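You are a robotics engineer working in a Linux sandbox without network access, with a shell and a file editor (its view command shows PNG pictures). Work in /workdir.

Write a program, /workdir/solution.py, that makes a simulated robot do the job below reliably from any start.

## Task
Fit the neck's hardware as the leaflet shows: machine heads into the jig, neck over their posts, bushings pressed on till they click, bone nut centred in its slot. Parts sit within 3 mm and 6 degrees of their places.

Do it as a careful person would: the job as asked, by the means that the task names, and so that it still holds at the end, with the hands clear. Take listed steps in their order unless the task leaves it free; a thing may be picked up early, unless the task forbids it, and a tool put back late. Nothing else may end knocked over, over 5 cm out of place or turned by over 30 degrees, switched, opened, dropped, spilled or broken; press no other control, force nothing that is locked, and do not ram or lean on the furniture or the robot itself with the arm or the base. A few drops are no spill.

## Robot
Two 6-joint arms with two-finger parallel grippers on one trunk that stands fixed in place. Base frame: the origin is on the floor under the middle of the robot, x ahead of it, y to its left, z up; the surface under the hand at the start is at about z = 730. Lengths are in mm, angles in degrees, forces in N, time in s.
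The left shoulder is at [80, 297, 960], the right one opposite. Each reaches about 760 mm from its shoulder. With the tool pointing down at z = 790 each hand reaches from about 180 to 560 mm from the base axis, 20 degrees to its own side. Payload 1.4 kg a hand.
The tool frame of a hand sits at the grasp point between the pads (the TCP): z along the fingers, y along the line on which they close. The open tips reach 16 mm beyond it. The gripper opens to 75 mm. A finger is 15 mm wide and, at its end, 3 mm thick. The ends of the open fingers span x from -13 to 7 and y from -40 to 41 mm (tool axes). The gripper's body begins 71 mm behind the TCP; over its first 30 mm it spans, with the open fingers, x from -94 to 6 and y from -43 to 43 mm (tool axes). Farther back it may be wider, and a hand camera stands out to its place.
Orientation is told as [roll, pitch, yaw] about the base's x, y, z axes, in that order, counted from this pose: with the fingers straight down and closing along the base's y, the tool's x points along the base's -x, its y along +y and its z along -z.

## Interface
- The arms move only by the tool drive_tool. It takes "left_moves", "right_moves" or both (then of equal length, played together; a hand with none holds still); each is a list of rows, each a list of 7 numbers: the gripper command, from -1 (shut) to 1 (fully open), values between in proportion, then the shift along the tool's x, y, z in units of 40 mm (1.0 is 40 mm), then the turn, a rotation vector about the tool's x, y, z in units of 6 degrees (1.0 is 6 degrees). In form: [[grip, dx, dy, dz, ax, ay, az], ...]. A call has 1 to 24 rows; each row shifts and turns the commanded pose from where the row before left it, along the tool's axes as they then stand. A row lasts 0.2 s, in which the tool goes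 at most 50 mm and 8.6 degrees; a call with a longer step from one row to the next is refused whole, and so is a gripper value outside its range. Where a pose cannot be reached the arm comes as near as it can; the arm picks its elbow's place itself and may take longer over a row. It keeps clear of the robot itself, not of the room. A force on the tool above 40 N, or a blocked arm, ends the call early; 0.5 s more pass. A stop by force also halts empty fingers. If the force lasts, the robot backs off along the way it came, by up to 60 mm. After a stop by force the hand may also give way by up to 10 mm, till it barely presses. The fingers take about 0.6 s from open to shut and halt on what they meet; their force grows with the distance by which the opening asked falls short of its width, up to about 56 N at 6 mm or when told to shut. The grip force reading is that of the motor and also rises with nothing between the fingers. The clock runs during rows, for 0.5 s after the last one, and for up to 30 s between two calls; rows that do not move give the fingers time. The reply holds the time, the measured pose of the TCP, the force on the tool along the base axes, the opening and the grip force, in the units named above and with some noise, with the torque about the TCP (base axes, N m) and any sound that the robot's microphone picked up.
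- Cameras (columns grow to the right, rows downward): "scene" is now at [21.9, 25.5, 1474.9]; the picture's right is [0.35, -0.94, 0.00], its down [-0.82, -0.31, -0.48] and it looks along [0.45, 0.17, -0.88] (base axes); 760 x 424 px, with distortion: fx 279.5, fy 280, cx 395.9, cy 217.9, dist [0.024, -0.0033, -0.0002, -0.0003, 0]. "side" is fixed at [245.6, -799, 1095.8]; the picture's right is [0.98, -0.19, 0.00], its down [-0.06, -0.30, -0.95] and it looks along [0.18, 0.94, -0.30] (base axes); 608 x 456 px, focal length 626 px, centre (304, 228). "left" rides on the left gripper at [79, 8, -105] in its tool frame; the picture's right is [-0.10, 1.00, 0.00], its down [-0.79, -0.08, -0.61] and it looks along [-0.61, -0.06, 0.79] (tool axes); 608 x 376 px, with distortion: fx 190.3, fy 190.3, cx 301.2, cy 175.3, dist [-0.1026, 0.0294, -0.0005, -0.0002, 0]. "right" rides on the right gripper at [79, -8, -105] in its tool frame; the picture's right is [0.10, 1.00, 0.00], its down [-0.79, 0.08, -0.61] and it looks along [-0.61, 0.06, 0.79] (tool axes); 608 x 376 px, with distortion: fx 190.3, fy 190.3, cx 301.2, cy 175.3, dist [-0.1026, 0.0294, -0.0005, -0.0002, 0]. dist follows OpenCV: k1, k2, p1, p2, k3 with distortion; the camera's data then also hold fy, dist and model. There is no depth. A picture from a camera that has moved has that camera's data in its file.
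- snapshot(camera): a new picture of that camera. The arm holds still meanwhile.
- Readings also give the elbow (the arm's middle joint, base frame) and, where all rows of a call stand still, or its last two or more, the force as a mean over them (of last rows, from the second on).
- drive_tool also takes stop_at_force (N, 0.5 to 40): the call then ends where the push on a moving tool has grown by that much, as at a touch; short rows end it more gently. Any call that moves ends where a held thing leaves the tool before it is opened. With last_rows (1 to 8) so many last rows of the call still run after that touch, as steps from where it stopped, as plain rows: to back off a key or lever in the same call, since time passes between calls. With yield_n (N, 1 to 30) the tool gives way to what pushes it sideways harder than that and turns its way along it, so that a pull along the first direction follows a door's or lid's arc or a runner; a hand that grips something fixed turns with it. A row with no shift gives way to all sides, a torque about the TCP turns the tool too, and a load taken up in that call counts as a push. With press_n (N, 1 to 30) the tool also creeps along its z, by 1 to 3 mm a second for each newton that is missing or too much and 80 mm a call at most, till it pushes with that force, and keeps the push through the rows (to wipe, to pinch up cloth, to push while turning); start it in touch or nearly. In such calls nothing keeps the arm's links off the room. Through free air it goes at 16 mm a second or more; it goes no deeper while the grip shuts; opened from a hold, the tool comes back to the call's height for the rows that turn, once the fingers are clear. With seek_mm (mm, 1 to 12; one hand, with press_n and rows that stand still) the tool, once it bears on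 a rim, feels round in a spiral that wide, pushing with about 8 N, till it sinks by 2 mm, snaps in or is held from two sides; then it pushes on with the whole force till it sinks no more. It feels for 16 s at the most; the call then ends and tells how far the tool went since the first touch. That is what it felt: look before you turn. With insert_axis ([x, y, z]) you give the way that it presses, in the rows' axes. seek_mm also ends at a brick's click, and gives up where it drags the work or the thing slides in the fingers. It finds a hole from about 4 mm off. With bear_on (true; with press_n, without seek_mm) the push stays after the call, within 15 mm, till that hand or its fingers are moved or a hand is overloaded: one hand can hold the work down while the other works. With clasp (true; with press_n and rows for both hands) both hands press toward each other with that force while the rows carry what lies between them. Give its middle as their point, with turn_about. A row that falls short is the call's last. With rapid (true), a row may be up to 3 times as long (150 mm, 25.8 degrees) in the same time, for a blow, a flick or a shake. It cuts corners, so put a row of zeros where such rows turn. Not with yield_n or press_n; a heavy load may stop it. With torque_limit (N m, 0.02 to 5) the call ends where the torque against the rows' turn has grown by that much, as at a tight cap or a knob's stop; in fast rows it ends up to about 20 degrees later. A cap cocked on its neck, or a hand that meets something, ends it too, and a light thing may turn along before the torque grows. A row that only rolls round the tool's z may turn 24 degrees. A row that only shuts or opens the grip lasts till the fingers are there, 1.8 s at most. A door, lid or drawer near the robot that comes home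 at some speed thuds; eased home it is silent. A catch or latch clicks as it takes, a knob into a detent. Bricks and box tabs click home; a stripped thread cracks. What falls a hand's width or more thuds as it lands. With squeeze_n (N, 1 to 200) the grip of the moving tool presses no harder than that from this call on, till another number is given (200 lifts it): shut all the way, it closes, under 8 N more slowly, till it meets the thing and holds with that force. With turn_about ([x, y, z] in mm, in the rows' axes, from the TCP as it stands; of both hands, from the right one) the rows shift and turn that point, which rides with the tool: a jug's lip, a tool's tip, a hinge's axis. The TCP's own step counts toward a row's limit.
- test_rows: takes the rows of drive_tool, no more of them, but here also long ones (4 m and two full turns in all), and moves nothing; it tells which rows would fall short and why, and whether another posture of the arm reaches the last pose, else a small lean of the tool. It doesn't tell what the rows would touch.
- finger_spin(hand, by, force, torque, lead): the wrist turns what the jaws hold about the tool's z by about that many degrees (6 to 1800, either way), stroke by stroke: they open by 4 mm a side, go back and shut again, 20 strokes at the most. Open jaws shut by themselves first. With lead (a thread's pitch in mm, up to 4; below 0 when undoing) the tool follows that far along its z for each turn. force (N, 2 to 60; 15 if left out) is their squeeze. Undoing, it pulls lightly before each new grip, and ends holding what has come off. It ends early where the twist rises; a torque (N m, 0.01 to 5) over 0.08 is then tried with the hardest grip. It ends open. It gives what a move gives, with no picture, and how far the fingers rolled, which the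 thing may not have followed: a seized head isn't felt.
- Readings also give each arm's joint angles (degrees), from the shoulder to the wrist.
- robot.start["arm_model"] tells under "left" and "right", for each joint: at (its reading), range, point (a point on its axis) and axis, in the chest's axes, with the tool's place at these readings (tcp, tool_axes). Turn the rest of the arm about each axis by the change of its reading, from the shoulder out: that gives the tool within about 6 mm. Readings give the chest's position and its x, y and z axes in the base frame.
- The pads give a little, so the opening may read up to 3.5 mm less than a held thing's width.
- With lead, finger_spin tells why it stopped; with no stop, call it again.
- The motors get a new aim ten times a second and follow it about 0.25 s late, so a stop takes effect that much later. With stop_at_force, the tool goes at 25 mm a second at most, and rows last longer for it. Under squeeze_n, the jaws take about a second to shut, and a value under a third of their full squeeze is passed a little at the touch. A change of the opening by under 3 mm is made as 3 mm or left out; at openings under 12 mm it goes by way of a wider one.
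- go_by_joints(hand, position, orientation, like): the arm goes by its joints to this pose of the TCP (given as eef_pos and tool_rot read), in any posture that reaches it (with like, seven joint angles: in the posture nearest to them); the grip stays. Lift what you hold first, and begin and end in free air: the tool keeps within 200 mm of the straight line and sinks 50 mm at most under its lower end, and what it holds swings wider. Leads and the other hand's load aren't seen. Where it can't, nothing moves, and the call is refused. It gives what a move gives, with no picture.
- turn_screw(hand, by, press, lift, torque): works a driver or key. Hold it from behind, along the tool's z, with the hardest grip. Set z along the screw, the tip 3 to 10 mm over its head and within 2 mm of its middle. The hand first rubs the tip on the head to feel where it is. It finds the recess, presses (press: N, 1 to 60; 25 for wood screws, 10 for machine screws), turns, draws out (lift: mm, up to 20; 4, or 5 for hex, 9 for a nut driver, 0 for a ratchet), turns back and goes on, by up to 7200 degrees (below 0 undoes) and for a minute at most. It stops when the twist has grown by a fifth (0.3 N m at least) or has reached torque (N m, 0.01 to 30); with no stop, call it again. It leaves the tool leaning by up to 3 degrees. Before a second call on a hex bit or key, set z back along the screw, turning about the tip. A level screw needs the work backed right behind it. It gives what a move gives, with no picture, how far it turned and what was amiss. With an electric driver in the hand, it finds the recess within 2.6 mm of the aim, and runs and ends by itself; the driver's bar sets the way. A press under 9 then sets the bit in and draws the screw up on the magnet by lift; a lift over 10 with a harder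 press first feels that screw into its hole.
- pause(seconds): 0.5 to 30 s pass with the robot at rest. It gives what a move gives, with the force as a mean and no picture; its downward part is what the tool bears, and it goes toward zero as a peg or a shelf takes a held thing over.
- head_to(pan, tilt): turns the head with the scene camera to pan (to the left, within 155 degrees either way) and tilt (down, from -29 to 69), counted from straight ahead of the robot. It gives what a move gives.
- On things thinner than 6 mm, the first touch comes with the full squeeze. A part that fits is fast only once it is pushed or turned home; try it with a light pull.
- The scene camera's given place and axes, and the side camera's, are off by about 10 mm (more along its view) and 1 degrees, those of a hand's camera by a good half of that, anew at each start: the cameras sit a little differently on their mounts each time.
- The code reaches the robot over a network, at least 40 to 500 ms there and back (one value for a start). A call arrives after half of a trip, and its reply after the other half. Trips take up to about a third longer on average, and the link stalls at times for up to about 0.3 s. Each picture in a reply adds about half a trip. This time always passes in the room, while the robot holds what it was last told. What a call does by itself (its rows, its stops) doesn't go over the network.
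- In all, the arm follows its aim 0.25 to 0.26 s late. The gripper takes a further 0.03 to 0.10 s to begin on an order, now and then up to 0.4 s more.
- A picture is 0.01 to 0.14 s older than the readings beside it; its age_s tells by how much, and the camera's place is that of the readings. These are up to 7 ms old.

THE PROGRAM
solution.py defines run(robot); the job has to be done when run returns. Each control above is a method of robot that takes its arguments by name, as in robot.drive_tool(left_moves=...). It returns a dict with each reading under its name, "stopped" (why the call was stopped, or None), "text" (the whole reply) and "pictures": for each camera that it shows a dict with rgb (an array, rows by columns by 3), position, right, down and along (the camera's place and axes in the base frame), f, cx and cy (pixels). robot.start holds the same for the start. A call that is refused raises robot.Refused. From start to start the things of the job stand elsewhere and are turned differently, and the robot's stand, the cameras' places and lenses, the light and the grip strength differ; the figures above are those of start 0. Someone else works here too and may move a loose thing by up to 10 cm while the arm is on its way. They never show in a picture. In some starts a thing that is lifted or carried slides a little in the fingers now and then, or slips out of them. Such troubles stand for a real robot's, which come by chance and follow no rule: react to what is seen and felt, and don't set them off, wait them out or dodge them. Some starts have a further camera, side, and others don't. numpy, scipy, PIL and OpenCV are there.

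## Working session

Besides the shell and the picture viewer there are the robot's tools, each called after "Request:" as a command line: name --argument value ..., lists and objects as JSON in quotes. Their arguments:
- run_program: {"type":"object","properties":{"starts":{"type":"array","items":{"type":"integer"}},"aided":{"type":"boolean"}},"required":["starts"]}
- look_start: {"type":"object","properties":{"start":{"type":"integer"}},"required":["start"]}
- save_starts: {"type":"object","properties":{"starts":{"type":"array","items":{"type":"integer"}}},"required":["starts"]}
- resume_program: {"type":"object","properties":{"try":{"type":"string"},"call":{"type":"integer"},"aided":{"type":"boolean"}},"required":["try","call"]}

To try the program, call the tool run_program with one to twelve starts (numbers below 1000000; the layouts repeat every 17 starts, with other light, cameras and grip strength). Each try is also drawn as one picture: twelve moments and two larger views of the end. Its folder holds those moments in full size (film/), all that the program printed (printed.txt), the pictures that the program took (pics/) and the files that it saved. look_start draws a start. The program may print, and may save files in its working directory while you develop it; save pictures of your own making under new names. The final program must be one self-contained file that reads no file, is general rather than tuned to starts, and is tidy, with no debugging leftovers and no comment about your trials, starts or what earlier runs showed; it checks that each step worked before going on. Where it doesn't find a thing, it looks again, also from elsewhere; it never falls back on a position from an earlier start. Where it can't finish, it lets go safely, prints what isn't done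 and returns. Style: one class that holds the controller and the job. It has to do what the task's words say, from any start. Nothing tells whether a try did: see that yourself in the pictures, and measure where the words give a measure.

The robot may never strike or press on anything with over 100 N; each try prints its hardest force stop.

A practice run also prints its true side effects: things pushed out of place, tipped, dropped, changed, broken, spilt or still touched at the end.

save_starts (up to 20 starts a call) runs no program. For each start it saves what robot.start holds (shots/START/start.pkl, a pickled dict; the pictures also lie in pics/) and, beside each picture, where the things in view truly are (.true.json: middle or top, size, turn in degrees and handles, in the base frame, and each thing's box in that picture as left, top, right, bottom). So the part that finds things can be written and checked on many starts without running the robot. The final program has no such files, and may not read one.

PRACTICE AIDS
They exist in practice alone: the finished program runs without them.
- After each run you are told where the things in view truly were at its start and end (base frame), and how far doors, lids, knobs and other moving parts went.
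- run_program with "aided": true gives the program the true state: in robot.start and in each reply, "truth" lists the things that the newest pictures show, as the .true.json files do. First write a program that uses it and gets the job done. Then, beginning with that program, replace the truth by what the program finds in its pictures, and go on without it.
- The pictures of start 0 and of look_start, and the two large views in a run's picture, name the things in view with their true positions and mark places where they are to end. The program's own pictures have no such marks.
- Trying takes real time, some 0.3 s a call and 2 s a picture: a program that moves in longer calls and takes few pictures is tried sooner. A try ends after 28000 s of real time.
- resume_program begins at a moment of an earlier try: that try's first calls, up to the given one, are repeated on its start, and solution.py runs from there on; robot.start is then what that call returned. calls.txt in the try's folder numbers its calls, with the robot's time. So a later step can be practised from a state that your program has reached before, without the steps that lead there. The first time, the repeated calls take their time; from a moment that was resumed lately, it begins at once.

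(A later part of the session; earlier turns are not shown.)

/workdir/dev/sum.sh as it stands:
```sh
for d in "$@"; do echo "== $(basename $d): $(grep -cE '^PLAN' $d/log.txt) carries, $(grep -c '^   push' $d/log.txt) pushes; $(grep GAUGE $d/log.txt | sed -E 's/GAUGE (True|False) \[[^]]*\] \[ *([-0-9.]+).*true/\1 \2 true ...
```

Request:
run_program --starts '[72,89,106,84,85,86,87,88,90,91,92,93]' --aided true

```text
start 72: the program ran to its end; ended at 1272 s after 575 calls; force stops 0; side effects: none; picture: runs/034_start72/film.png
truly, at the start (base frame, mm): maple guitar neck middle [376.0, 147.0, 765.0], turned -90.0 degrees; treble machine head middle [470.0, 77.0, 757.0], turned -86.0 degrees; treble machine head middle [470.0, 26.0, 757.0], turned -95.0 degrees; treble machine head middle [470.0, -29.0, 757.0], turned -88.0 degrees; bass machine head middle [470.0, -80.0, 757.0], turned -86.0 degrees; bass machine head middle [392.0, -227.0, 754.0], turned 45.0 degrees; bass machine head middle [481.0, -233.0, 752.0], turned 41.0 degrees; bone string nut middle [473.0, 270.0, 752.0], turned -90.0 degrees; brass bushing middle [452.0, 212.0, 752.0], turned 90.0 degrees; brass bushing middle [452.0, 172.0, 752.0], turned 90.0 degrees; brass bushing middle [452.0, 132.0, 752.0], turned 90.0 degrees; brass bushing middle [494.0, 212.0, 752.0], turned 90.0 degrees; brass bushing middle [494.0, 172.0, 752.0], turned 90.0 degrees; brass bushing middle [494.0, 132.0, 752.0], turned 90.0 degrees; green job board middle [494.0, 150.0, 741.0], turned -90.0 degrees; headstock jig middle [590.0, 156.0, 758.0], turned -90.0 degrees
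truly, at the end (base frame, mm): maple guitar neck middle [568.0, 143.0, 777.0], turned -93.0 degrees; treble machine head middle [519.0, -134.0, 772.0], turned -93.0 degrees; treble machine head middle [522.0, -61.0, 772.0], turned -92.0 degrees; treble machine head middle [520.0, -97.0, 772.0], turned -93.0 degrees; bass machine head middle [596.0, -64.0, 772.0], turned -93.0 degrees; bass machine head middle [593.0, -138.0, 772.0], turned -93.0 degrees; bass machine head middle [594.0, -101.0, 772.0], turned -93.0 degrees; bone string nut middle [563.0, -5.0, 789.0], turned -93.0 degrees; brass bushing middle [535.0, -133.0, 778.0], turned 52.0 degrees; brass bushing middle [537.0, -96.0, 778.0], turned 48.0 degrees; brass bushing middle [579.0, -98.0, 778.0], turned 73.0 degrees; brass bushing middle [538.0, -59.0, 778.0], turned 52.0 degrees; brass bushing middle [577.0, -135.0, 778.0], turned 35.0 degrees; brass bushing middle [580.0, -61.0, 778.0], turned 72.0 degrees; yellow power plug middle [593.0, -399.0, 736.0], turned 92.0 degrees; white power plug middle [632.0, -364.0, 736.0], turned 91.0 degrees

start 89: the program ran to its end; ended at 1214 s after 607 calls; force stops 0; side effects: none; picture: runs/034_start89/film.png
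truly, at the start (base frame, mm): maple guitar neck middle [376.0, 147.0, 765.0], turned -90.0 degrees; treble machine head middle [470.0, 77.0, 757.0], turned -86.0 degrees; treble machine head middle [470.0, 26.0, 757.0], turned -95.0 degrees; treble machine head middle [470.0, -29.0, 757.0], turned -88.0 degrees; bass machine head middle [470.0, -80.0, 757.0], turned -86.0 degrees; bass machine head middle [393.0, -227.0, 754.0], turned 45.0 degrees; bass machine head middle [481.0, -233.0, 752.0], turned 41.0 degrees; bone string nut middle [473.0, 270.0, 752.0], turned -90.0 degrees; brass bushing middle [452.0, 212.0, 752.0], turned 90.0 degrees; brass bushing middle [452.0, 172.0, 752.0], turned 90.0 degrees; brass bushing middle [452.0, 132.0, 752.0], turned 90.0 degrees; brass bushing middle [494.0, 212.0, 752.0], turned 90.0 degrees; brass bushing middle [494.0, 172.0, 752.0], turned 90.0 degrees; brass bushing middle [494.0, 132.0, 752.0], turned 90.0 degrees; green job board middle [494.0, 150.0, 741.0], turned -90.0 degrees; headstock jig middle [590.0, 156.0, 758.0], turned -90.0 degrees
truly, at the end (base frame, mm): maple guitar neck middle [578.0, 146.0, 777.0], turned -92.0 degrees; treble machine head middle [534.0, -96.0, 772.0], turned -92.0 degrees; treble machine head middle [535.0, -59.0, 772.0], turned -92.0 degrees; treble machine head middle [533.0, -133.0, 772.0], turned -92.0 degrees; bass machine head middle [609.0, -61.0, 772.0], turned -92.0 degrees; bass machine head middle [607.0, -135.0, 772.0], turned -92.0 degrees; bass machine head middle [608.0, -98.0, 772.0], turned -92.0 degrees; bone string nut middle [574.0, -3.0, 789.0], turned -92.0 degrees; brass bushing middle [551.0, -57.0, 778.0], turned 61.0 degrees; brass bushing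 middle [549.0, -131.0, 778.0], turned 33.0 degrees; brass bushing middle [591.0, -132.0, 778.0], turned 59.0 degrees; brass bushing middle [550.0, -94.0, 778.0], turned 48.0 degrees; brass bushing middle [593.0, -58.0, 778.0], turned 66.0 degrees; brass bushing middle [592.0, -95.0, 778.0], turned 74.0 degrees; yellow power plug middle [593.0, -399.0, 736.0], turned 92.0 degrees; white power plug middle [632.0, -364.0, 736.0], turned 91.0 degrees
truly, parts that move: mailer right front ear turns from 90 (shut) to 0 (open) degrees: -0 at the start, -0 to -0 on the way, -0 at the end

start 106: the program ran to its end; ended at 1231 s after 572 calls; force stops 0; side effects: none; picture: runs/034_start106/film.png
truly, at the start (base frame, mm): maple guitar neck middle [376.0, 147.0, 765.0], turned -90.0 degrees; treble machine head middle [470.0, 77.0, 757.0], turned -86.0 degrees; treble machine head middle [470.0, 26.0, 757.0], turned -95.0 degrees; treble machine head middle [470.0, -29.0, 757.0], turned -88.0 degrees; bass machine head middle [470.0, -80.0, 757.0], turned -86.0 degrees; bass machine head middle [393.0, -227.0, 754.0], turned 45.0 degrees; bass machine head middle [481.0, -233.0, 752.0], turned 41.0 degrees; bone string nut middle [473.0, 270.0, 752.0], turned -90.0 degrees; brass bushing middle [452.0, 212.0, 752.0], turned 90.0 degrees; brass bushing middle [452.0, 172.0, 752.0], turned 90.0 degrees; brass bushing middle [452.0, 132.0, 752.0], turned 90.0 degrees; brass bushing middle [494.0, 212.0, 752.0], turned 90.0 degrees; brass bushing middle [494.0, 172.0, 752.0], turned 90.0 degrees; brass bushing middle [494.0, 132.0, 752.0], turned 90.0 degrees; green job board middle [494.0, 150.0, 741.0], turned -90.0 degrees; headstock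 jig middle [590.0, 156.0, 758.0], turned -90.0 degrees
truly, at the end (base frame, mm): maple guitar neck middle [590.0, 147.0, 777.0], turned -90.0 degrees; treble machine head middle [554.0, -95.0, 772.0], turned -90.0 degrees; treble machine head middle [554.0, -132.0, 772.0], turned -90.0 degrees; treble machine head middle [554.0, -58.0, 772.0], turned -90.0 degrees; bass machine head middle [628.0, -58.0, 772.0], turned -90.0 degrees; bass machine head middle [628.0, -132.0, 772.0], turned -90.0 degrees; bass machine head middle [628.0, -95.0, 772.0], turned -90.0 degrees; bone string nut middle [590.0, -1.0, 789.0], turned -90.0 degrees; brass bushing middle [570.0, -93.0, 778.0], turned 54.0 degrees; brass bushing middle [570.0, -130.0, 778.0], turned 56.0 degrees; brass bushing middle [612.0, -130.0, 778.0], turned 61.0 degrees; brass bushing middle [570.0, -56.0, 778.0], turned 81.0 degrees; brass bushing middle [612.0, -93.0, 778.0], turned 52.0 degrees; brass bushing middle [612.0, -56.0, 778.0], turned 75.0 degrees; yellow power plug middle [593.0, -399.0, 736.0], turned 92.0 degrees; white power plug middle [632.0, -364.0, 736.0], turned 91.0 degrees

start 84: the program ran to its end; ended at 1151 s after 511 calls; force stops 0; side effects: none; picture: runs/034_start84/film.png
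truly, at the start (base frame, mm): maple guitar neck middle [376.0, 47.0, 765.0], turned -90.0 degrees; treble machine head middle [470.0, -23.0, 757.0], turned -86.0 degrees; treble machine head middle [470.0, -74.0, 757.0], turned -95.0 degrees; treble machine head middle [458.0, -272.0, 757.0], turned -97.0 degrees; bass machine head middle [470.0, -180.0, 757.0], turned -86.0 degrees; bass machine head middle [366.0, -320.0, 757.0], turned 134.0 degrees; bass machine head middle [467.0, -329.0, 752.0], turned 3.0 degrees; bone string nut middle [473.0, 170.0, 752.0], turned -90.0 degrees; brass bushing middle [452.0, 112.0, 752.0], turned 90.0 degrees; brass bushing middle [452.0, 72.0, 752.0], turned 90.0 degrees; brass bushing middle [452.0, 32.0, 752.0], turned 90.0 degrees; brass bushing middle [494.0, 112.0, 752.0], turned 90.0 degrees; brass bushing middle [494.0, 72.0, 752.0], turned 90.0 degrees; brass bushing middle [494.0, 32.0, 752.0], turned 90.0 degrees; green job board middle [494.0, 50.0, 741.0], turned -90.0 degrees; headstock jig middle [590.0, 56.0, 758.0], turned -90.0 degrees
truly, at the end (base frame, mm): maple guitar neck middle [590.0, 48.0, 777.0], turned -90.0 degrees; treble machine head middle [553.0, -158.0, 772.0], turned -90.0 degrees; treble machine head middle [554.0, -195.0, 772.0], turned -91.0 degrees; treble machine head middle [554.0, -232.0, 772.0], turned -89.0 degrees; bass machine head middle [628.0, -158.0, 772.0], turned -89.0 degrees; bass machine head middle [628.0, -232.0, 772.0], turned -90.0 degrees; bass machine head middle [628.0, -195.0, 772.0], turned -90.0 degrees; bone string nut middle [591.0, -101.0, 789.0], turned -90.0 degrees; brass bushing middle [570.0, -192.0, 778.0], turned 58.0 degrees; brass bushing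 middle [570.0, -229.0, 778.0], turned 61.0 degrees; brass bushing middle [612.0, -229.0, 778.0], turned 61.0 degrees; brass bushing middle [569.0, -155.0, 778.0], turned 59.0 degrees; brass bushing middle [612.0, -192.0, 778.0], turned 62.0 degrees; brass bushing middle [611.0, -155.0, 778.0], turned 60.0 degrees; yellow power plug middle [593.0, -499.0, 736.0], turned 92.0 degrees; white power plug middle [632.0, -464.0, 736.0], turned 91.0 degrees

start 85: the program ran to its end; ended at 999 s after 493 calls; force stops 0; side effects: none; picture: runs/034_start85/film.png
truly, at the start (base frame, mm): maple guitar neck middle [276.0, 147.0, 765.0], turned -90.0 degrees; treble machine head middle [370.0, 77.0, 757.0], turned -86.0 degrees; treble machine head middle [370.0, 26.0, 757.0], turned -95.0 degrees; treble machine head middle [302.0, -215.0, 757.0], turned -4.0 degrees; bass machine head middle [370.0, -80.0, 757.0], turned -86.0 degrees; bass machine head middle [363.0, -249.0, 750.0], turned 171.0 degrees; bass machine head middle [370.0, -187.0, 757.0], turned -88.0 degrees; bone string nut middle [373.0, 270.0, 752.0], turned -90.0 degrees; brass bushing middle [352.0, 212.0, 752.0], turned 90.0 degrees; brass bushing middle [352.0, 172.0, 752.0], turned 90.0 degrees; brass bushing middle [352.0, 132.0, 752.0], turned 90.0 degrees; brass bushing middle [394.0, 212.0, 752.0], turned 90.0 degrees; brass bushing middle [394.0, 172.0, 752.0], turned 90.0 degrees; brass bushing middle [394.0, 132.0, 752.0], turned 90.0 degrees; green job board middle [394.0, 150.0, 741.0], turned -90.0 degrees; headstock jig middle [490.0, 156.0, 758.0], turned -90.0 degrees
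truly, at the end (base frame, mm): maple guitar neck middle [489.0, 147.0, 777.0], turned -90.0 degrees; treble machine head middle [453.0, -58.0, 772.0], turned -91.0 degrees; treble machine head middle [453.0, -95.0, 772.0], turned -91.0 degrees; treble machine head middle [454.0, -132.0, 772.0], turned -90.0 degrees; bass machine head middle [527.0, -95.0, 772.0], turned -90.0 degrees; bass machine head middle [528.0, -132.0, 772.0], turned -90.0 degrees; bass machine head middle [527.0, -58.0, 772.0], turned -90.0 degrees; bone string nut middle [490.0, -1.0, 789.0], turned -90.0 degrees; brass bushing middle [470.0, -56.0, 778.0], turned 65.0 degrees; brass bushing middle [470.0, -130.0, 778.0], turned 40.0 degrees; brass bushing middle [512.0, -93.0, 778.0], turned 49.0 degrees; brass bushing middle [470.0, -93.0, 778.0], turned 64.0 degrees; brass bushing middle [512.0, -56.0, 778.0], turned 67.0 degrees; brass bushing middle [512.0, -130.0, 778.0], turned 42.0 degrees; yellow power plug middle [493.0, -399.0, 736.0], turned 92.0 degrees; white power plug middle [532.0, -364.0, 736.0], turned 91.0 degrees

start 86: the program ran to its end; ended at 1261 s after 595 calls; force stops 0; side effects: none; picture: runs/034_start86/film.png
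truly, at the start (base frame, mm): maple guitar neck middle [376.0, 147.0, 765.0], turned -90.0 degrees; treble machine head middle [487.0, 79.0, 757.0], turned -60.0 degrees; treble machine head middle [470.0, 26.0, 757.0], turned -95.0 degrees; treble machine head middle [470.0, -29.0, 757.0], turned -88.0 degrees; bass machine head middle [470.0, -80.0, 757.0], turned -86.0 degrees; bass machine head middle [470.0, -135.0, 757.0], turned -95.0 degrees; bass machine head middle [388.0, -233.0, 753.0], turned 150.0 degrees; bone string nut middle [473.0, 270.0, 752.0], turned -90.0 degrees; brass bushing middle [452.0, 212.0, 752.0], turned 90.0 degrees; brass bushing middle [452.0, 172.0, 752.0], turned 90.0 degrees; brass bushing middle [452.0, 132.0, 752.0], turned 90.0 degrees; brass bushing middle [494.0, 212.0, 752.0], turned 90.0 degrees; brass bushing middle [494.0, 172.0, 752.0], turned 90.0 degrees; brass bushing middle [494.0, 132.0, 752.0], turned 90.0 degrees; green job board middle [494.0, 150.0, 741.0], turned -90.0 degrees; headstock jig middle [590.0, 156.0, 758.0], turned -90.0 degrees
truly, at the end (base frame, mm): maple guitar neck middle [578.0, 145.0, 777.0], turned -92.0 degrees; treble machine head middle [530.0, -132.0, 772.0], turned -92.0 degrees; treble machine head middle [533.0, -59.0, 772.0], turned -92.0 degrees; treble machine head middle [532.0, -96.0, 772.0], turned -92.0 degrees; bass machine head middle [606.0, -98.0, 772.0], turned -92.0 degrees; bass machine head middle [607.0, -61.0, 772.0], turned -92.0 degrees; bass machine head middle [604.0, -135.0, 772.0], turned -92.0 degrees; bone string nut middle [571.0, -3.0, 789.0], turned -92.0 degrees; brass bushing middle [548.0, -94.0, 778.0], turned 62.0 degrees; brass bushing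 middle [549.0, -57.0, 778.0], turned 75.0 degrees; brass bushing middle [591.0, -58.0, 778.0], turned 74.0 degrees; brass bushing middle [546.0, -131.0, 778.0], turned 32.0 degrees; brass bushing middle [590.0, -95.0, 778.0], turned 37.0 degrees; brass bushing middle [588.0, -132.0, 778.0], turned 38.0 degrees; yellow power plug middle [593.0, -399.0, 736.0], turned 92.0 degrees; white power plug middle [632.0, -364.0, 736.0], turned 91.0 degrees

start 87: the program ran to its end; ended at 1120 s after 556 calls; force stops 0; side effects: none; picture: runs/034_start87/film.png
truly, at the start (base frame, mm): maple guitar neck middle [376.0, 147.0, 765.0], turned -90.0 degrees; treble machine head middle [470.0, 77.0, 757.0], turned -86.0 degrees; treble machine head middle [470.0, 26.0, 757.0], turned -95.0 degrees; treble machine head middle [470.0, -29.0, 757.0], turned -88.0 degrees; bass machine head middle [470.0, -80.0, 757.0], turned -86.0 degrees; bass machine head middle [476.0, -171.0, 757.0], turned -81.0 degrees; bass machine head middle [380.0, -220.0, 757.0], turned 105.0 degrees; bone string nut middle [473.0, 270.0, 752.0], turned -90.0 degrees; brass bushing middle [452.0, 212.0, 752.0], turned 90.0 degrees; brass bushing middle [452.0, 172.0, 752.0], turned 90.0 degrees; brass bushing middle [452.0, 132.0, 752.0], turned 90.0 degrees; brass bushing middle [494.0, 212.0, 752.0], turned 90.0 degrees; brass bushing middle [494.0, 172.0, 752.0], turned 90.0 degrees; brass bushing middle [494.0, 132.0, 752.0], turned 90.0 degrees; green job board middle [494.0, 150.0, 741.0], turned -90.0 degrees; headstock jig middle [590.0, 156.0, 758.0], turned -90.0 degrees
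truly, at the end (base frame, mm): maple guitar neck middle [571.0, 147.0, 777.0], turned -93.0 degrees; treble machine head middle [521.0, -94.0, 772.0], turned -93.0 degrees; treble machine head middle [523.0, -56.0, 772.0], turned -94.0 degrees; treble machine head middle [519.0, -131.0, 772.0], turned -93.0 degrees; bass machine head middle [597.0, -61.0, 772.0], turned -94.0 degrees; bass machine head middle [595.0, -97.0, 772.0], turned -92.0 degrees; bass machine head middle [593.0, -134.0, 772.0], turned -93.0 degrees; bone string nut middle [564.0, -1.0, 789.0], turned -93.0 degrees; brass bushing middle [539.0, -55.0, 778.0], turned 64.0 degrees; brass bushing middle [537.0, -92.0, 778.0], turned 48.0 degrees; brass bushing middle [581.0, -57.0, 778.0], turned 79.0 degrees; brass bushing middle [535.0, -129.0, 778.0], turned 60.0 degrees; brass bushing middle [579.0, -94.0, 778.0], turned 51.0 degrees; brass bushing middle [577.0, -131.0, 778.0], turned 34.0 degrees; yellow power plug middle [593.0, -399.0, 736.0], turned 92.0 degrees; white power plug middle [632.0, -364.0, 736.0], turned 91.0 degrees

start 88: the program ran to its end; ended at 1311 s after 681 calls; force stops 0; side effects: none; picture: runs/034_start88/film.png
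truly, at the start (base frame, mm): maple guitar neck middle [376.0, 197.0, 765.0], turned -90.0 degrees; treble machine head middle [470.0, 127.0, 757.0], turned -86.0 degrees; treble machine head middle [470.0, 76.0, 757.0], turned -95.0 degrees; treble machine head middle [489.0, -23.0, 757.0], turned 127.0 degrees; bass machine head middle [397.0, -163.0, 757.0], turned -9.0 degrees; bass machine head middle [482.0, -108.0, 757.0], turned 173.0 degrees; bass machine head middle [458.0, -187.0, 748.0], turned -86.0 degrees; bone string nut middle [473.0, 320.0, 752.0], turned -90.0 degrees; brass bushing middle [452.0, 262.0, 752.0], turned 90.0 degrees; brass bushing middle [452.0, 222.0, 752.0], turned 90.0 degrees; brass bushing middle [452.0, 182.0, 752.0], turned 90.0 degrees; brass bushing middle [494.0, 262.0, 752.0], turned 90.0 degrees; brass bushing middle [494.0, 222.0, 752.0], turned 90.0 degrees; brass bushing middle [494.0, 182.0, 752.0], turned 90.0 degrees; green job board middle [494.0, 200.0, 741.0], turned -90.0 degrees; headstock jig middle [590.0, 206.0, 758.0], turned -90.0 degrees
truly, at the end (base frame, mm): maple guitar neck middle [564.0, 191.0, 777.0], turned -94.0 degrees; treble machine head middle [513.0, -11.0, 772.0], turned -94.0 degrees; treble machine head middle [511.0, -48.0, 772.0], turned -94.0 degrees; treble machine head middle [508.0, -85.0, 772.0], turned -94.0 degrees; bass machine head middle [582.0, -90.0, 772.0], turned -93.0 degrees; bass machine head middle [585.0, -53.0, 772.0], turned -93.0 degrees; bass machine head middle [587.0, -16.0, 772.0], turned -94.0 degrees; bone string nut middle [554.0, 43.0, 789.0], turned -94.0 degrees; brass bushing middle [530.0, -10.0, 778.0], turned 56.0 degrees; brass bushing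 middle [524.0, -84.0, 778.0], turned 46.0 degrees; brass bushing middle [566.0, -87.0, 778.0], turned 48.0 degrees; brass bushing middle [527.0, -47.0, 778.0], turned 56.0 degrees; brass bushing middle [569.0, -50.0, 778.0], turned 46.0 degrees; brass bushing middle [571.0, -13.0, 778.0], turned 77.0 degrees; yellow power plug middle [593.0, -349.0, 736.0], turned 92.0 degrees; green job board middle [494.0, 200.0, 741.0], turned -90.0 degrees

start 90: the program ran to its end; ended at 1085 s after 501 calls; force stops 0; side effects: none; picture: runs/034_start90/film.png
truly, at the start (base frame, mm): maple guitar neck middle [326.0, 97.0, 765.0], turned -90.0 degrees; treble machine head middle [420.0, 27.0, 757.0], turned -86.0 degrees; treble machine head middle [420.0, -24.0, 757.0], turned -95.0 degrees; treble machine head middle [420.0, -79.0, 757.0], turned -88.0 degrees; bass machine head middle [420.0, -130.0, 757.0], turned -86.0 degrees; bass machine head middle [420.0, -186.0, 757.0], turned -95.0 degrees; bass machine head middle [416.0, -267.0, 757.0], turned 98.0 degrees; bone string nut middle [423.0, 220.0, 752.0], turned -90.0 degrees; brass bushing middle [402.0, 162.0, 752.0], turned 90.0 degrees; brass bushing middle [402.0, 122.0, 752.0], turned 90.0 degrees; brass bushing middle [402.0, 82.0, 752.0], turned 90.0 degrees; brass bushing middle [444.0, 162.0, 752.0], turned 90.0 degrees; brass bushing middle [444.0, 122.0, 752.0], turned 90.0 degrees; brass bushing middle [444.0, 82.0, 752.0], turned 90.0 degrees; green job board middle [444.0, 100.0, 741.0], turned -90.0 degrees; headstock jig middle [540.0, 106.0, 758.0], turned -90.0 degrees
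truly, at the end (base frame, mm): maple guitar neck middle [540.0, 97.0, 777.0], turned -90.0 degrees; treble machine head middle [503.0, -182.0, 772.0], turned -90.0 degrees; treble machine head middle [504.0, -146.0, 772.0], turned -89.0 degrees; treble machine head middle [503.0, -108.0, 772.0], turned -90.0 degrees; bass machine head middle [577.0, -108.0, 772.0], turned -90.0 degrees; bass machine head middle [577.0, -145.0, 772.0], turned -90.0 degrees; bass machine head middle [577.0, -182.0, 772.0], turned -90.0 degrees; bone string nut middle [540.0, -51.0, 789.0], turned -90.0 degrees; brass bushing middle [519.0, -143.0, 778.0], turned 42.0 degrees; brass bushing middle [519.0, -180.0, 778.0], turned 60.0 degrees; brass bushing middle [561.0, -143.0, 778.0], turned 60.0 degrees; brass bushing middle [519.0, -106.0, 778.0], turned 50.0 degrees; brass bushing middle [561.0, -180.0, 778.0], turned 60.0 degrees; brass bushing middle [561.0, -106.0, 778.0], turned 62.0 degrees; yellow power plug middle [543.0, -449.0, 736.0], turned 92.0 degrees; white power plug middle [582.0, -414.0, 736.0], turned 91.0 degrees

start 91: the program ran to its end; ended at 1224 s after 647 calls; force stops 1, the hardest at 40 N; side effects: none; picture: runs/034_start91/film.png
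truly, at the start (base frame, mm): maple guitar neck middle [326.0, 97.0, 765.0], turned -90.0 degrees; treble machine head middle [420.0, 27.0, 757.0], turned -86.0 degrees; treble machine head middle [420.0, -24.0, 757.0], turned -95.0 degrees; treble machine head middle [420.0, -79.0, 757.0], turned -88.0 degrees; bass machine head middle [420.0, -130.0, 757.0], turned -86.0 degrees; bass machine head middle [420.0, -185.0, 757.0], turned -95.0 degrees; bass machine head middle [373.0, -285.0, 753.0], turned 171.0 degrees; bone string nut middle [423.0, 220.0, 752.0], turned -90.0 degrees; brass bushing middle [402.0, 162.0, 752.0], turned 90.0 degrees; brass bushing middle [402.0, 122.0, 752.0], turned 90.0 degrees; brass bushing middle [402.0, 82.0, 752.0], turned 90.0 degrees; brass bushing middle [444.0, 162.0, 752.0], turned 90.0 degrees; brass bushing middle [444.0, 122.0, 752.0], turned 90.0 degrees; brass bushing middle [444.0, 82.0, 752.0], turned 90.0 degrees; green job board middle [444.0, 100.0, 741.0], turned -90.0 degrees; headstock jig middle [540.0, 106.0, 758.0], turned -90.0 degrees
truly, at the end (base frame, mm): maple guitar neck middle [542.0, 97.0, 777.0], turned -90.0 degrees; treble machine head middle [504.0, -182.0, 772.0], turned -90.0 degrees; treble machine head middle [504.0, -145.0, 772.0], turned -90.0 degrees; treble machine head middle [504.0, -108.0, 772.0], turned -90.0 degrees; bass machine head middle [578.0, -108.0, 772.0], turned -90.0 degrees; bass machine head middle [578.0, -145.0, 772.0], turned -90.0 degrees; bass machine head middle [578.0, -182.0, 772.0], turned -90.0 degrees; bone string nut middle [541.0, -51.0, 789.0], turned -90.0 degrees; brass bushing middle [520.0, -106.0, 778.0], turned 53.0 degrees; brass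 bushing middle [520.0, -180.0, 778.0], turned 61.0 degrees; brass bushing middle [562.0, -180.0, 778.0], turned 60.0 degrees; brass bushing middle [520.0, -143.0, 778.0], turned 48.0 degrees; brass bushing middle [562.0, -106.0, 778.0], turned 61.0 degrees; brass bushing middle [562.0, -143.0, 778.0], turned 61.0 degrees; yellow power plug middle [543.0, -449.0, 736.0], turned 92.0 degrees; white power plug middle [582.0, -414.0, 736.0], turned 91.0 degrees

start 92: the program ran to its end; ended at 1667 s after 782 calls; force stops 0; side effects: none; picture: runs/034_start92/film.png
truly, at the start (base frame, mm): maple guitar neck middle [426.0, 197.0, 765.0], turned -90.0 degrees; treble machine head middle [498.0, 133.0, 757.0], turned 166.0 degrees; treble machine head middle [520.0, 76.0, 757.0], turned -95.0 degrees; treble machine head middle [537.0, 17.0, 757.0], turned -79.0 degrees; bass machine head middle [520.0, -30.0, 757.0], turned -86.0 degrees; bass machine head middle [447.0, -193.0, 748.0], turned -116.0 degrees; bass machine head middle [520.0, -136.0, 757.0], turned -88.0 degrees; bone string nut middle [523.0, 320.0, 752.0], turned -90.0 degrees; brass bushing middle [502.0, 262.0, 752.0], turned 90.0 degrees; brass bushing middle [502.0, 222.0, 752.0], turned 90.0 degrees; brass bushing middle [502.0, 182.0, 752.0], turned 90.0 degrees; brass bushing middle [544.0, 262.0, 752.0], turned 90.0 degrees; brass bushing middle [544.0, 222.0, 752.0], turned 90.0 degrees; brass bushing middle [544.0, 182.0, 752.0], turned 90.0 degrees; green job board middle [544.0, 200.0, 741.0], turned -90.0 degrees; headstock jig middle [640.0, 206.0, 758.0], turned -90.0 degrees
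truly, at the end (base frame, mm): maple guitar neck middle [616.0, 191.0, 777.0], turned -94.0 degrees; treble machine head middle [562.0, -86.0, 772.0], turned -93.0 degrees; treble machine head middle [566.0, -12.0, 772.0], turned -93.0 degrees; treble machine head middle [564.0, -49.0, 772.0], turned -93.0 degrees; bass machine head middle [636.0, -90.0, 772.0], turned -93.0 degrees; bass machine head middle [638.0, -54.0, 772.0], turned -93.0 degrees; bass machine head middle [640.0, -17.0, 772.0], turned -93.0 degrees; bone string nut middle [607.0, 43.0, 789.0], turned -93.0 degrees; brass bushing middle [578.0, -85.0, 778.0], turned 43.0 degrees; brass bushing middle [582.0, -11.0, 778.0], turned 78.0 degrees; brass bushing middle [622.0, -50.0, 778.0], turned 64.0 degrees; brass bushing middle [580.0, -48.0, 778.0], turned 4.0 degrees; brass bushing middle [620.0, -87.0, 778.0], turned 47.0 degrees; brass bushing middle [624.0, -13.0, 778.0], turned 79.0 degrees; green job board middle [544.0, 200.0, 741.0], turned -90.0 degrees; yellow power plug middle [643.0, -349.0, 736.0], turned 92.0 degrees

start 93: the program ran to its end; ended at 1327 s after 593 calls; force stops 0; side effects: neck head is still touched; picture: runs/034_start93/film.png
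truly, at the start (base frame, mm): maple guitar neck middle [426.0, 247.0, 765.0], turned -90.0 degrees; treble machine head middle [507.0, 181.0, 757.0], turned 125.0 degrees; treble machine head middle [520.0, 126.0, 757.0], turned -95.0 degrees; treble machine head middle [547.0, 58.0, 757.0], turned -134.0 degrees; bass machine head middle [435.0, -141.0, 752.0], turned -145.0 degrees; bass machine head middle [505.0, -41.0, 757.0], turned -29.0 degrees; bass machine head middle [502.0, -115.0, 757.0], turned -134.0 degrees; bone string nut middle [523.0, 370.0, 752.0], turned -90.0 degrees; brass bushing middle [502.0, 312.0, 752.0], turned 90.0 degrees; brass bushing middle [502.0, 272.0, 752.0], turned 90.0 degrees; brass bushing middle [502.0, 232.0, 752.0], turned 90.0 degrees; brass bushing middle [544.0, 312.0, 752.0], turned 90.0 degrees; brass bushing middle [544.0, 272.0, 752.0], turned 90.0 degrees; brass bushing middle [544.0, 232.0, 752.0], turned 90.0 degrees; green job board middle [544.0, 250.0, 741.0], turned -90.0 degrees; headstock jig middle [640.0, 256.0, 758.0], turned -90.0 degrees
truly, at the end (base frame, mm): maple guitar neck middle [426.0, 247.0, 765.0], turned -90.0 degrees; treble machine head middle [557.0, -28.0, 772.0], turned -93.0 degrees; treble machine head middle [563.0, 46.0, 772.0], turned -93.0 degrees; treble machine head middle [559.0, 9.0, 772.0], turned -95.0 degrees; bass machine head middle [636.0, 41.0, 772.0], turned -94.0 degrees; bass machine head middle [642.0, 4.0, 796.0], turned -94.0 degrees; bass machine head middle [608.0, 17.0, 776.0], turned -110.0 degrees; bone string nut middle [523.0, 370.0, 752.0], turned -90.0 degrees; brass bushing middle [502.0, 312.0, 752.0], turned 90.0 degrees; brass bushing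 middle [502.0, 272.0, 752.0], turned 90.0 degrees; brass bushing middle [502.0, 232.0, 752.0], turned 90.0 degrees; brass bushing middle [544.0, 312.0, 752.0], turned 90.0 degrees; brass bushing middle [544.0, 272.0, 752.0], turned 90.0 degrees; brass bushing middle [544.0, 232.0, 752.0], turned 90.0 degrees; headstock jig middle [615.0, 257.0, 758.0], turned -94.0 degrees; green job board middle [544.0, 250.0, 741.0], turned -90.0 degrees
truly, parts that move: mailer right inner wall turns from 90 (shut) to 0 (open) degrees: -0 at the start, -0 to -0 on the way, -0 at the end
gave up 'too much trouble: a machine head does not go into its place'
```

```bash
cd /workdir; sh dev/sum.sh runs/034_*; grep -nE "MARK|PLAN|TROUBLE|release|DRAWN|!!|SETDOWN|SEARCH|choose" runs/034_start93/log.txt | cut -c1-200 | tail -80
```

```text
== 034_start106: 21 carries, 6 pushes; True -0.3 true -0.6;
TROUBLE a bushing is not where it was call 401 view 99
== 034_start72: 20 carries, 6 pushes; True 0.3 true 1.4;
== 034_start84: 17 carries, 6 pushes; True 1.1 true 0.6;
TROUBLE a machine head is not where it was call 73 view 21
== 034_start85: 15 carries, 6 pushes; True 0.3 true -0.2;
== 034_start86: 21 carries, 6 pushes; True -1.2 true -1.2;
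TROUBLE a machine head does not go into its place call 121 view 30
== 034_start87: 20 carries, 6 pushes; True 0.6 true 1.0;
== 034_start88: 21 carries, 7 pushes; True -0.9 true -0.0;
TROUBLE a machine head is not where it was call 87 view 19
TROUBLE the fingers do not get round a bushing call 319 view 78
== 034_start89: 21 carries, 6 pushes; True 0.5 true 0.3;
TROUBLE a machine head is not where it was call 66 view 17
== 034_start90: 17 carries, 6 pushes; True -0.8 true 0.0;
TROUBLE a machine head is not where it was call 83 view 23
== 034_start91: 21 carries, 6 pushes; True -0.2 true -0.4;
TROUBLE a machine head does not go into its place call 35 view 10
TROUBLE a neck does not go into its place call 292 view 89
   !! stopped in row 8 (left hand): the held thing left the tool; the commanded pose is now the measured one [
TROUBLE the left arm was stopped: None call 321 view 97
   !! stopped in row 7 (left hand): the held thing left the tool; the commanded pose is now the measured one [
TROUBLE the left arm was stopped: None call 342 view 103
   !! stopped in row 12 (right hand): the force on the tool passed its limit at 40 N (the readings are from af
== 034_start92: 23 carries, 6 pushes; True 0.3 true 0.2;
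   !! stopped in row 22 (left hand): the held thing left the tool; the commanded pose is now the measured one 
TROUBLE the left arm was stopped: None call 650 view 132
== 034_start93: 10 carries, 0 pushes; 
TROUBLE a machine head is not where it was call 25 view 7
   !! stopped in row 14 (left hand): the held thing left the tool; the commanded pose is now the measured one 
TROUBLE the left arm was stopped: None call 191 view 42
TROUBLE a machine head is not to be found call 264 view 59
TROUBLE a machine head is not to be found call 324 view 76
TROUBLE a machine head is not to be found call 385 view 93
TROUBLE a machine head does not go into its place call 593 view 130
GAVE UP olution.py", line 1675, in work
NOT FINISHED
1421:   choose bass9 False [44.5 -180.9 17.8 y-52.4 l20.0] 
1432:   choose bass9 False [36.1 -274.0 21.7 y-50.8 l20.0] 
1439:   choose bass9 False [31.7 -280.6 25.1 y-46.4 l20.0] 
1446:   choose bass9 False [51.6 -325.7 24.1 y76.8 l20.0] 
1453:   choose bass9 False [38.9 -276.1 19.6 y-103.3 l20.0] 
1460:   choose bass9 False [62.0 -289.9 16.6 y0.5 l20.0] 
1467:   choose bass9 False [61.0 -290.0 16.6 y-7.0 l20.0] 
1474:   choose bass9 False [56.9 -322.4 18.8 y88.5 l20.0] 
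1477:   choose bass9 False [142.2 -512.8 -9.0 y-105.0 l0.0] 
1491:   choose bass9 False [83.2 -172.9 14.2 y-119.3 l20.0] 
1498:   choose bass9 False [80.2 -172.6 14.3 y-111.9 l20.0] 
1505:   choose bass9 False [46.5 -177.2 17.8 y-51.7 l20.0] 
1512:   choose bass9 False [77.2 -174.0 16.3 y-173.4 l20.0] 
1519:   choose bass9 False [31.3 -191.5 25.4 y9.0 l20.0] 
1526:   choose bass9 False [19.6 -169.1 17.9 y-14.3 l20.0] 
1533:   choose bass9 False [44.4 -179.6 17.4 y-44.5 l20.0] 
1540:   choose bass9 False [64.3 -272.0 15.2 y127.8 l20.0] 
1551:   choose bass9 False [-183.7 -108.5 -9.0 y-82.5 l0.0] 
1567:   choose bass9 False [-183.6 94.3 -4.9 y69.1 l20.0] 
1570:   choose bass9 False [-184.2 77.3 -9.0 y90.0 l0.0] 
1573:   choose bass9 False [-182.7 89.8 -9.0 y90.0 l0.0] 
1580:   choose bass9 False [-184.1 72.6 -4.9 y76.7 l20.0] 
1583:   choose bass9 False [-184.4 -51.9 -9.0 y-82.5 l0.0] 
1586:   choose bass9 False [-183.8 -43.9 -9.0 y-82.5 l0.0] 
1589:   choose bass9 False [-184.0 63.1 -9.0 y97.5 l0.0] 
1592:   choose bass9 False [-184.3 -28.2 -9.0 y-82.5 l0.0] 
1604:   choose bass9 False [-184.7 49.9 -9.0 y-82.5 l0.0] 
1607:   choose bass9 False [-184.4 35.7 -9.0 y-82.5 l0.0] 
1610:   choose bass9 False [-184.4 59.4 -9.0 y-82.5 l0.0] 
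1613:   choose bass9 False [-185.1 48.4 -9.0 y82.5 l0.0] 
1616:   choose bass9 False [-184.7 -11.7 -9.0 y97.5 l0.0] 
1619:   choose bass9 False [-184.4 83.0 -9.0 y-82.5 l0.0] 
1626:TROUBLE a machine head is not to be found call 385 view 93
1627:MARK trouble call=385 t=934.0
1628:SEARCH [-184.37   83.02   -9.  ]
1634:   choose bass9 False [-186.3 -13.9 -9.0 y-97.5 l0.0] 
1637:   choose bass9 False [-186.6 -48.6 -9.0 y82.5 l0.0] 
1640:   choose bass9 False [-186.5 3.6 -9.0 y97.5 l0.0] 
1646:   choose bass9 False [-184.0 43.7 -9.0 y-82.5 l0.0] 
1649:   choose bass9 False [-184.8 1.0 -9.0 y97.5 l0.0] 
1652:   choose bass9 False [-184.5 29.5 -9.0 y82.5 l0.0] 
1655:   choose bass9 False [-184.7 61.1 -9.0 y-97.5 l0.0] 
1658:   choose bass9 False [-185.0 70.6 -9.0 y-97.5 l0.0] 
1661:   choose bass9 False [-185.0 50.0 -9.0 y82.5 l0.0] 
1671:   choose bass9 False [-184.2 92.9 -4.9 y69.1 l20.0] 
1674:   choose bass9 False [-184.1 78.9 -9.0 y90.0 l0.0] 
1677:   choose bass9 False [-182.6 92.9 -9.0 y90.0 l0.0] 
1680:   choose bass9 False [-184.7 -48.8 -9.0 y-82.5 l0.0] 
1683:   choose bass9 False [-184.1 64.7 -9.0 y97.5 l0.0] 
1686:   choose bass9 False [-184.6 -25.1 -9.0 y-82.5 l0.0] 
1693:   choose bass9 False [-184.3 77.5 -4.9 y76.7 l20.0] 
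1696:   choose bass9 False [-184.3 -15.6 -9.0 y-82.5 l0.0] 
1727:   choose bass9 False [64.0 -272.2 16.1 y98.0 l20.0] 
1734:   choose bass9 False [53.0 -258.9 25.4 y-97.3 l20.0] 
1741:   choose bass9 False [66.6 -305.2 13.5 y80.8 l20.0] 
1748:   choose bass9 False [52.3 -258.4 25.4 y-89.8 l20.0] 
1755:   choose bass9 False [63.5 -269.9 18.0 y105.0 l20.0] 
1762:   choose bass9 False [64.4 -199.7 19.7 y-61.2 l20.0] 
1769:   choose bass9 False [65.4 -308.4 11.3 y90.2 l20.0] 
1776:   choose bass9 False [65.8 -199.9 19.6 y-69.2 l20.0] 
1786:   choose bass9 False [82.9 -172.6 14.3 y-119.3 l20.0] 
1793:   choose bass9 False [80.0 -172.2 14.3 y-111.9 l20.0] 
1800:   choose bass9 False [64.0 -271.5 15.2 y127.8 l20.0] 
1807:   choose bass9 False [45.3 -177.8 17.5 y-51.9 l20.0] 
1814:   choose bass9 False [44.1 -179.1 17.5 y-44.5 l20.0] 
1821:   choose bass9 False [30.9 -190.9 25.4 y9.0 l20.0] 
1829:   choose treb9 True [30.7 -198.5 18.0 y-1.0 l8.9] err [26.   6.   5.6] true treb [562.0, 46.0, 772.0] y-93.0 l0
1830:MARK carry call=432 t=1027.5
1831:PLAN bass11 [413.6 -130.8 739.0 y-51.4 l16.0] right from [417.0 -140.5 772.9 y31 t24] to boar5 [480.0 44.5 775.0 y29 t25] cpu 2.3
1860:   choose bass11 True [-118.2 -371.8 -0.9 y-50.9 l15.5] err [ 1.3  1.6 -0.3] true bass [435.0, -141.0, 752.0] y-145.0 l16
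1882:   release bass11 on boar5 [-48.8 -194.8 -0.0 y-60.1 l0.1] w 4.6
1886:MARK carry call=452 t=1083.6
1887:PLAN bass11 [483.7 46.0 739.8 y-60.4 l0.0] left from [482.4 51.0 773.9 y-75 t40] to jig6 [603.4 35.1 788.9 y-20 t40] cpu 2.4
1921:   release bass11 on jig6 [21.7 37.5 15.4 y0.1 l0.4] w 4.6
1929:MARK carry call=477 t=1134.3
1930:PLAN bass10 [483.1 -63.4 739.7 y60.0 l0.0] right from [483.1 -68.6 773.9 y90 t40] to jig6 [600.8 -5.6 788.9 y25 t40] cpu 2.6
2030:TROUBLE a machine head does not go into its place call 593 view 130
2031:MARK trouble call=593 t=1326.8
2048:    if s.troubles>=globals().get('MAXTROUBLE',99): raise KeyError('too much trouble: %s'%e)
2052:MARK end call=593 t=1326.8
```

View /workdir/runs/034_start93/film.png

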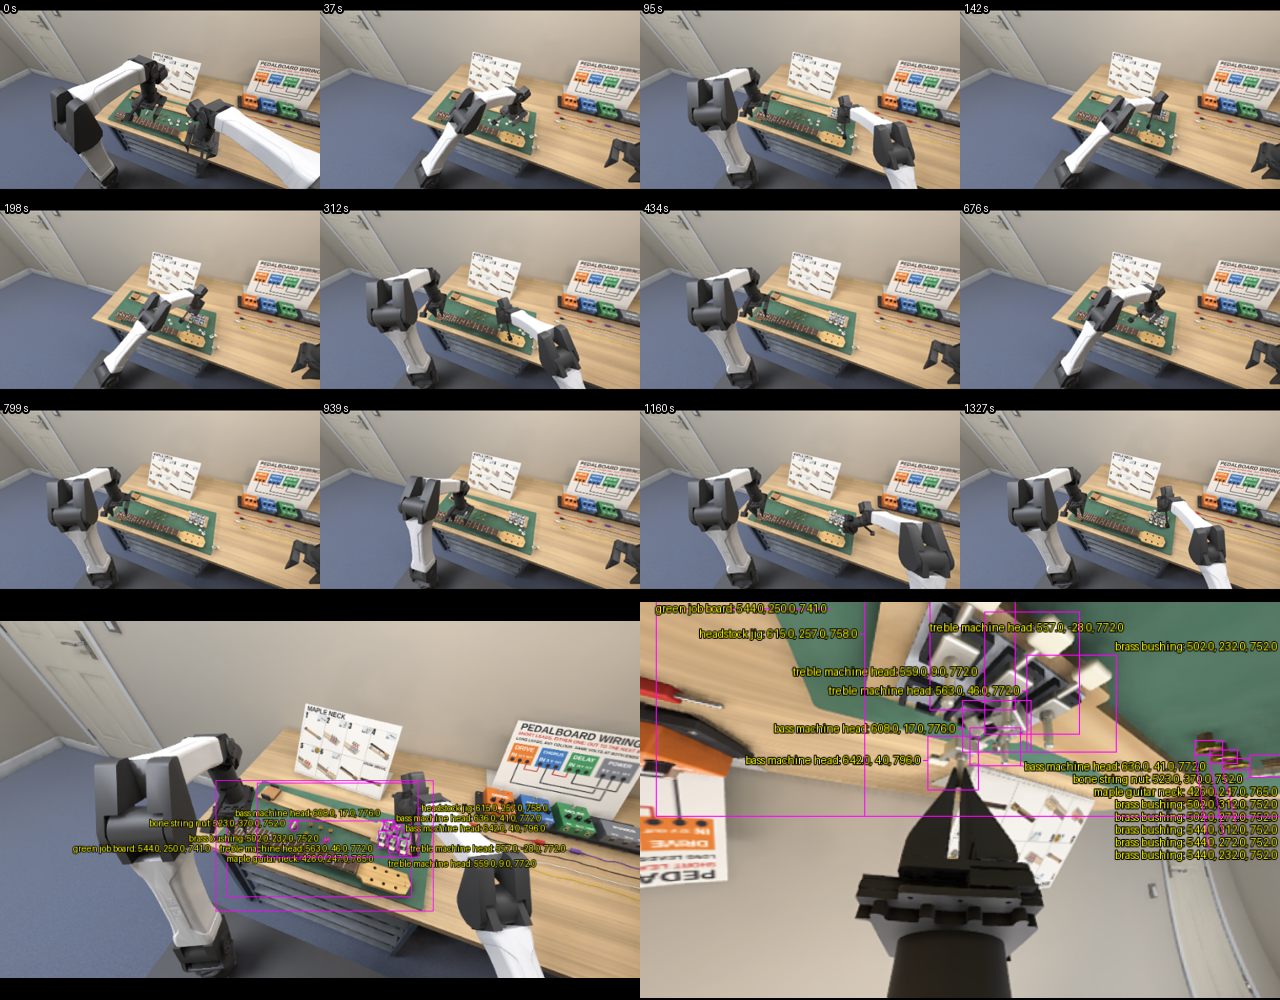

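```bash
cd /workdir && L=runs/034_start93/log.txt; n=$(grep -n "left the tool" $L | cut -d: -f1); sed -n "$((n-28)),$((n+14))p" $L | cut -c1-220; echo; grep -h "left the tool" runs/0*/log.txt | wc -l; for L in $(grep -l "left the tool" runs/0[23]*/log.txt); do echo == $L; grep -E "^PLAN|left the tool|^VIEW|fingers" $L | grep -B5 "left the tool" | cut -c1-170 | grep -E "PLAN|left the|fingers" ; done
```

```text
    match bass9 [0.73] [57.] surp 3.0 [-2.42 -0.58 -5.72 -0.43 -3.85 -3.8 ]
    match bass9 [0.94] [85.] surp 4.8 [  5.38   1.01  -3.58   9.76 -21.73  -1.29]
    match bass9 [0.64] [87.] surp 3.5 [  3.37   1.64  -2.76  11.4  -12.39  -1.94]
    match bass9 [0.4] [91.] surp 1.1 [-0.95  0.03 -0.76 -1.51  1.98 -3.64]
    match bass9 [0.58] [85.] surp 2.4 [-1.9   0.17  0.53  6.35  9.15 -0.07]
    match bass9 [0.94] [91.] surp 4.4 [-3.49  0.99  3.56  9.96 19.24 -0.63]
    match bass9 [0.93] [92.] surp 4.5 [-3.81 -0.17  4.32 -0.26 22.35 -0.74]
    match bass9 [0.84] [88.] surp 4.4 [-3.84 -0.87  4.4  -9.26 19.36 -0.94]
    match bass9 [0.85] [84.] surp 3.5 [ -2.29  -2.11   2.04 -14.11  10.11  -0.32]
    match bass9 [0.83] [83.] surp 3.3 [  0.24  -3.21  -0.23 -16.25  -1.72   0.27]
    match bass9 [0.84] [86.] surp 4.2 [  2.79  -3.68  -1.76 -15.72 -13.2    0.39]
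    match bass9 [0.92] [85.] surp 5.0 [  6.09  -3.43  -3.24 -10.48 -22.12  -0.28]
    match bass9 [0.93] [91.] surp 1.3 [-0.31 -0.43 -0.52 -0.11 -0.86 -0.49]
   choose bass9 True [-52.1 -352.4 -0.6 y-44.4 l1.4] err [-0.3  0.3  0.3] true bass [502.0, -115.0, 757.0] y-134.0 l0
    moved 6 short [-0.1  -0.18  0.11 -0.1  -0.18 -0.19] [0.6 0.2 1.4] F [-1.0, -0.3, -0.2]
VIEW 41 left t=371.5 call=183 cpu=69 [482.9 -111.7 789.8 y-60 t43]
    match boar5 jig6 neck7 [0.97 0.88 0.97] [216. 774. 411.] surp 1.1 [-0.09 -0.95 -0.32 -0.04  0.04 -0.1 ]
    match bass9 [0.83] [76.] surp 0.8 [-0.23  0.01  0.23 -0.01 -0.27 -0.17]
      bass9 True [-52.2 -352.3 -0.4 y-44.5 l1.6] err [-0.5  0.5  0.5] true bass [502.0, -115.0, 757.0] y-134.0 l0
    trim 1.2 -> [0.33 0.52] yaw -0.45 2 kicks [1.5 1.1 1.2 1.5 1.  1.2]
    moved 6 short [ 0.01  0.14  0.01  0.01 -0.    0.  ] [-0.5  0.3 -1.5] F [-2.3, 1.6, 0.4]
   in hand bass9 [1.77 0.39 0.69]
    fingers 0 -> 4.6
    moved 5 short [-0.05 -0.01 -0.46  0.42 -0.01 -0.02] [ 1.1 -0.3  2. ] F [-0.3, 0.5, -0.5]
VIEW 42 left t=381.6 call=189 cpu=70 [478.3 -108.1 793.3 y-59 t41]
    match boar5 jig6 neck7 [0.97 0.92 0.96] [310. 888. 457.] surp 0.7 [-0.4  -0.27  0.12 -0.03  0.01  0.05]
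    match bass9 [0.77] [62.] surp 0.7 [-0.07 -0.02 -0.41 -0.09 -0.32 -0.56]
      bass9 True [-53.3 -352.4 17.4 y-45.1 l1.9] err [-0.7  0.4  0.4] true bass [501.0, -115.0, 775.0] y-135.0 l1
   !! stopped in row 14 (left hand): the held thing left the tool; the commanded pose is now the measured one ['stopped in row 14 (left hand): the held thing left the tool; the commanded pose is now the measured one']
TROUBLE the left arm was stopped: None call 191 view 42
MARK trouble call=191 t=387.2
   release bass9 on boar5 [75.1 -208.4 60.9 y-4.4 l0.2] w 0.0
    fingers 32 -> 31.9
    moved 6 short [-0.08 -0.98  1.74 -0.69 -0.03 -0.02] [-2.2  2.   0.5] F [1.0, -1.3, 0.4]
SEARCH [  75.15 -208.4    60.94]
    moved 4 short [-0.04 -0.34  0.58 -0.15 -0.09 -0.27] [-1.2  0.9  0.1] F [1.3, -0.7, 0.4]
VIEW 43 left t=395.3 call=197 cpu=71 [559.4 59.9 843.3 y-30 t30]
    match boar5 jig6 neck7 [0.98 0.83 1.  ] [ 563. 1271.  203.] surp 1.5 [ 0.36  1.21 -0.11  0.04 -0.06  0.17]
    match treb9 [0.44] [82.] surp 1.8 [-2.22  0.52  0.57  3.82  7.48  0.81]
    match bass9 [0.55] [74.] surp 1.8 [-2.56  0.27  0.8   2.64  7.95  1.08]
    match treb9 [0.5] [77.] surp 0.8 [-0.6  -0.26 -0.98  2.59 -0.63  1.15]
    match bass9 [0.56] [74.] surp 0.8 [-0.72 -0.18 -0.89  2.58 -0.66  1.2 ]
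    match treb9 [0.65] [46.] surp 1.4 [-1.76 -1.54 -2.46 -0.26 -1.66  0.93]

11
== runs/025_start0/log.txt
PLAN nut8 [366.6 277.0 747.6 y0.5 l0.0] left from [366.7 277.0 769.9 y1 t20] to neck7 [486.8 6.6 807.8 y1 t20] cpu 0.3
    fingers 0 -> 3.6
   !! stopped in row 7 (left hand): the held thing left the tool; the commanded pose is now the measured one ['stopped in row 7 (left hand): the held thing left the tool;
PLAN nut8 [374.2 277.0 739.5 y0.1 l0.0] left from [374.2 277.0 761.9 y0 t20] to neck7 [486.8 6.4 807.8 y1 t20] cpu 0.2
    fingers 0 -> 15.9
TROUBLE a nut is not in the fingers as it should be call 478 view 118
   !! stopped in row 8 (left hand): the held thing left the tool; the commanded pose is now the measured one ['stopped in row 8 (left hand): the held thing left the tool;
== runs/026_start25/log.txt
PLAN bass9 [489.1 -98.1 739.5 y-43.6 l1.0] left from [487.0 -93.8 773.7 y-58 t39] to jig6 [614.1 48.5 787.9 y-19 t40] cpu 1.2
    fingers 0 -> 4.4
   !! stopped in row 9 (left hand): the held thing left the tool; the commanded pose is now the measured one ['stopped in row 9 (left hand): the held thing left the tool;
== runs/026_start26/log.txt
PLAN bass9 [337.5 -236.0 739.7 y15.2 l0.0] right from [335.7 -237.0 775.5 y30 t15] to jig6 [507.1 -107.1 790.3 y14 t15] cpu 0.4
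    fingers 0 -> 4.7
   !! stopped in row 8 (right hand): the held thing left the tool; the commanded pose is now the measured one ['stopped in row 8 (right hand): the held thing left the too
== runs/027_start40/log.txt
PLAN nut8 [426.6 222.6 747.0 y0.2 l0.0] left from [429.6 222.7 769.1 y0 t10] to boar5 [381.4 43.2 761.1 y15 t10] cpu 1.5
    fingers 0 -> 3.8
   !! stopped in row 17 (left hand): the held thing left the tool; the commanded pose is now the measured one ['stopped in row 17 (left hand): the held thing left the too
== runs/027_start44/log.txt
PLAN bush16 [376.7 0.6 737.4 y-30.3 l0.0] right from [374.9 -1.2 757.1 y45 t20] to treb12 [520.8 -56.2 790.8 y27 t20] cpu 0.6
    fingers 0 -> 12.6
   !! stopped in row 6 (right hand): the held thing left the tool; the commanded pose is now the measured one ['stopped in row 6 (right hand): the held thing left the too
== runs/028_start55/log.txt
    fingers 0 -> 46.2
   !! stopped in row 8 (left hand): the held thing left the tool; the commanded pose is now the measured one ['stopped in row 8 (left hand): the held thing left the tool;
== runs/034_start91/log.txt
    fingers 0 -> 46.4
   !! stopped in row 8 (left hand): the held thing left the tool; the commanded pose is now the measured one ['heard: thud', 'stopped in row 8 (left hand): the held thing
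    fingers 0 -> 46.2
   !! stopped in row 7 (left hand): the held thing left the tool; the commanded pose is now the measured one ['stopped in row 7 (left hand): the held thing left the tool;
== runs/034_start92/log.txt
PLAN bush20 [530.4 268.9 748.4 y0.5 l0.0] left from [528.9 268.9 768.2 y1 t15] to boar5 [391.3 56.3 760.2 y-29 t15] cpu 3.5
    fingers 0 -> 13.4
   !! stopped in row 22 (left hand): the held thing left the tool; the commanded pose is now the measured one ['stopped in row 22 (left hand): the held thing left the too
== runs/034_start93/log.txt
    fingers 0 -> 4.6
   !! stopped in row 14 (left hand): the held thing left the tool; the commanded pose is now the measured one ['stopped in row 14 (left hand): the held thing left the too
```

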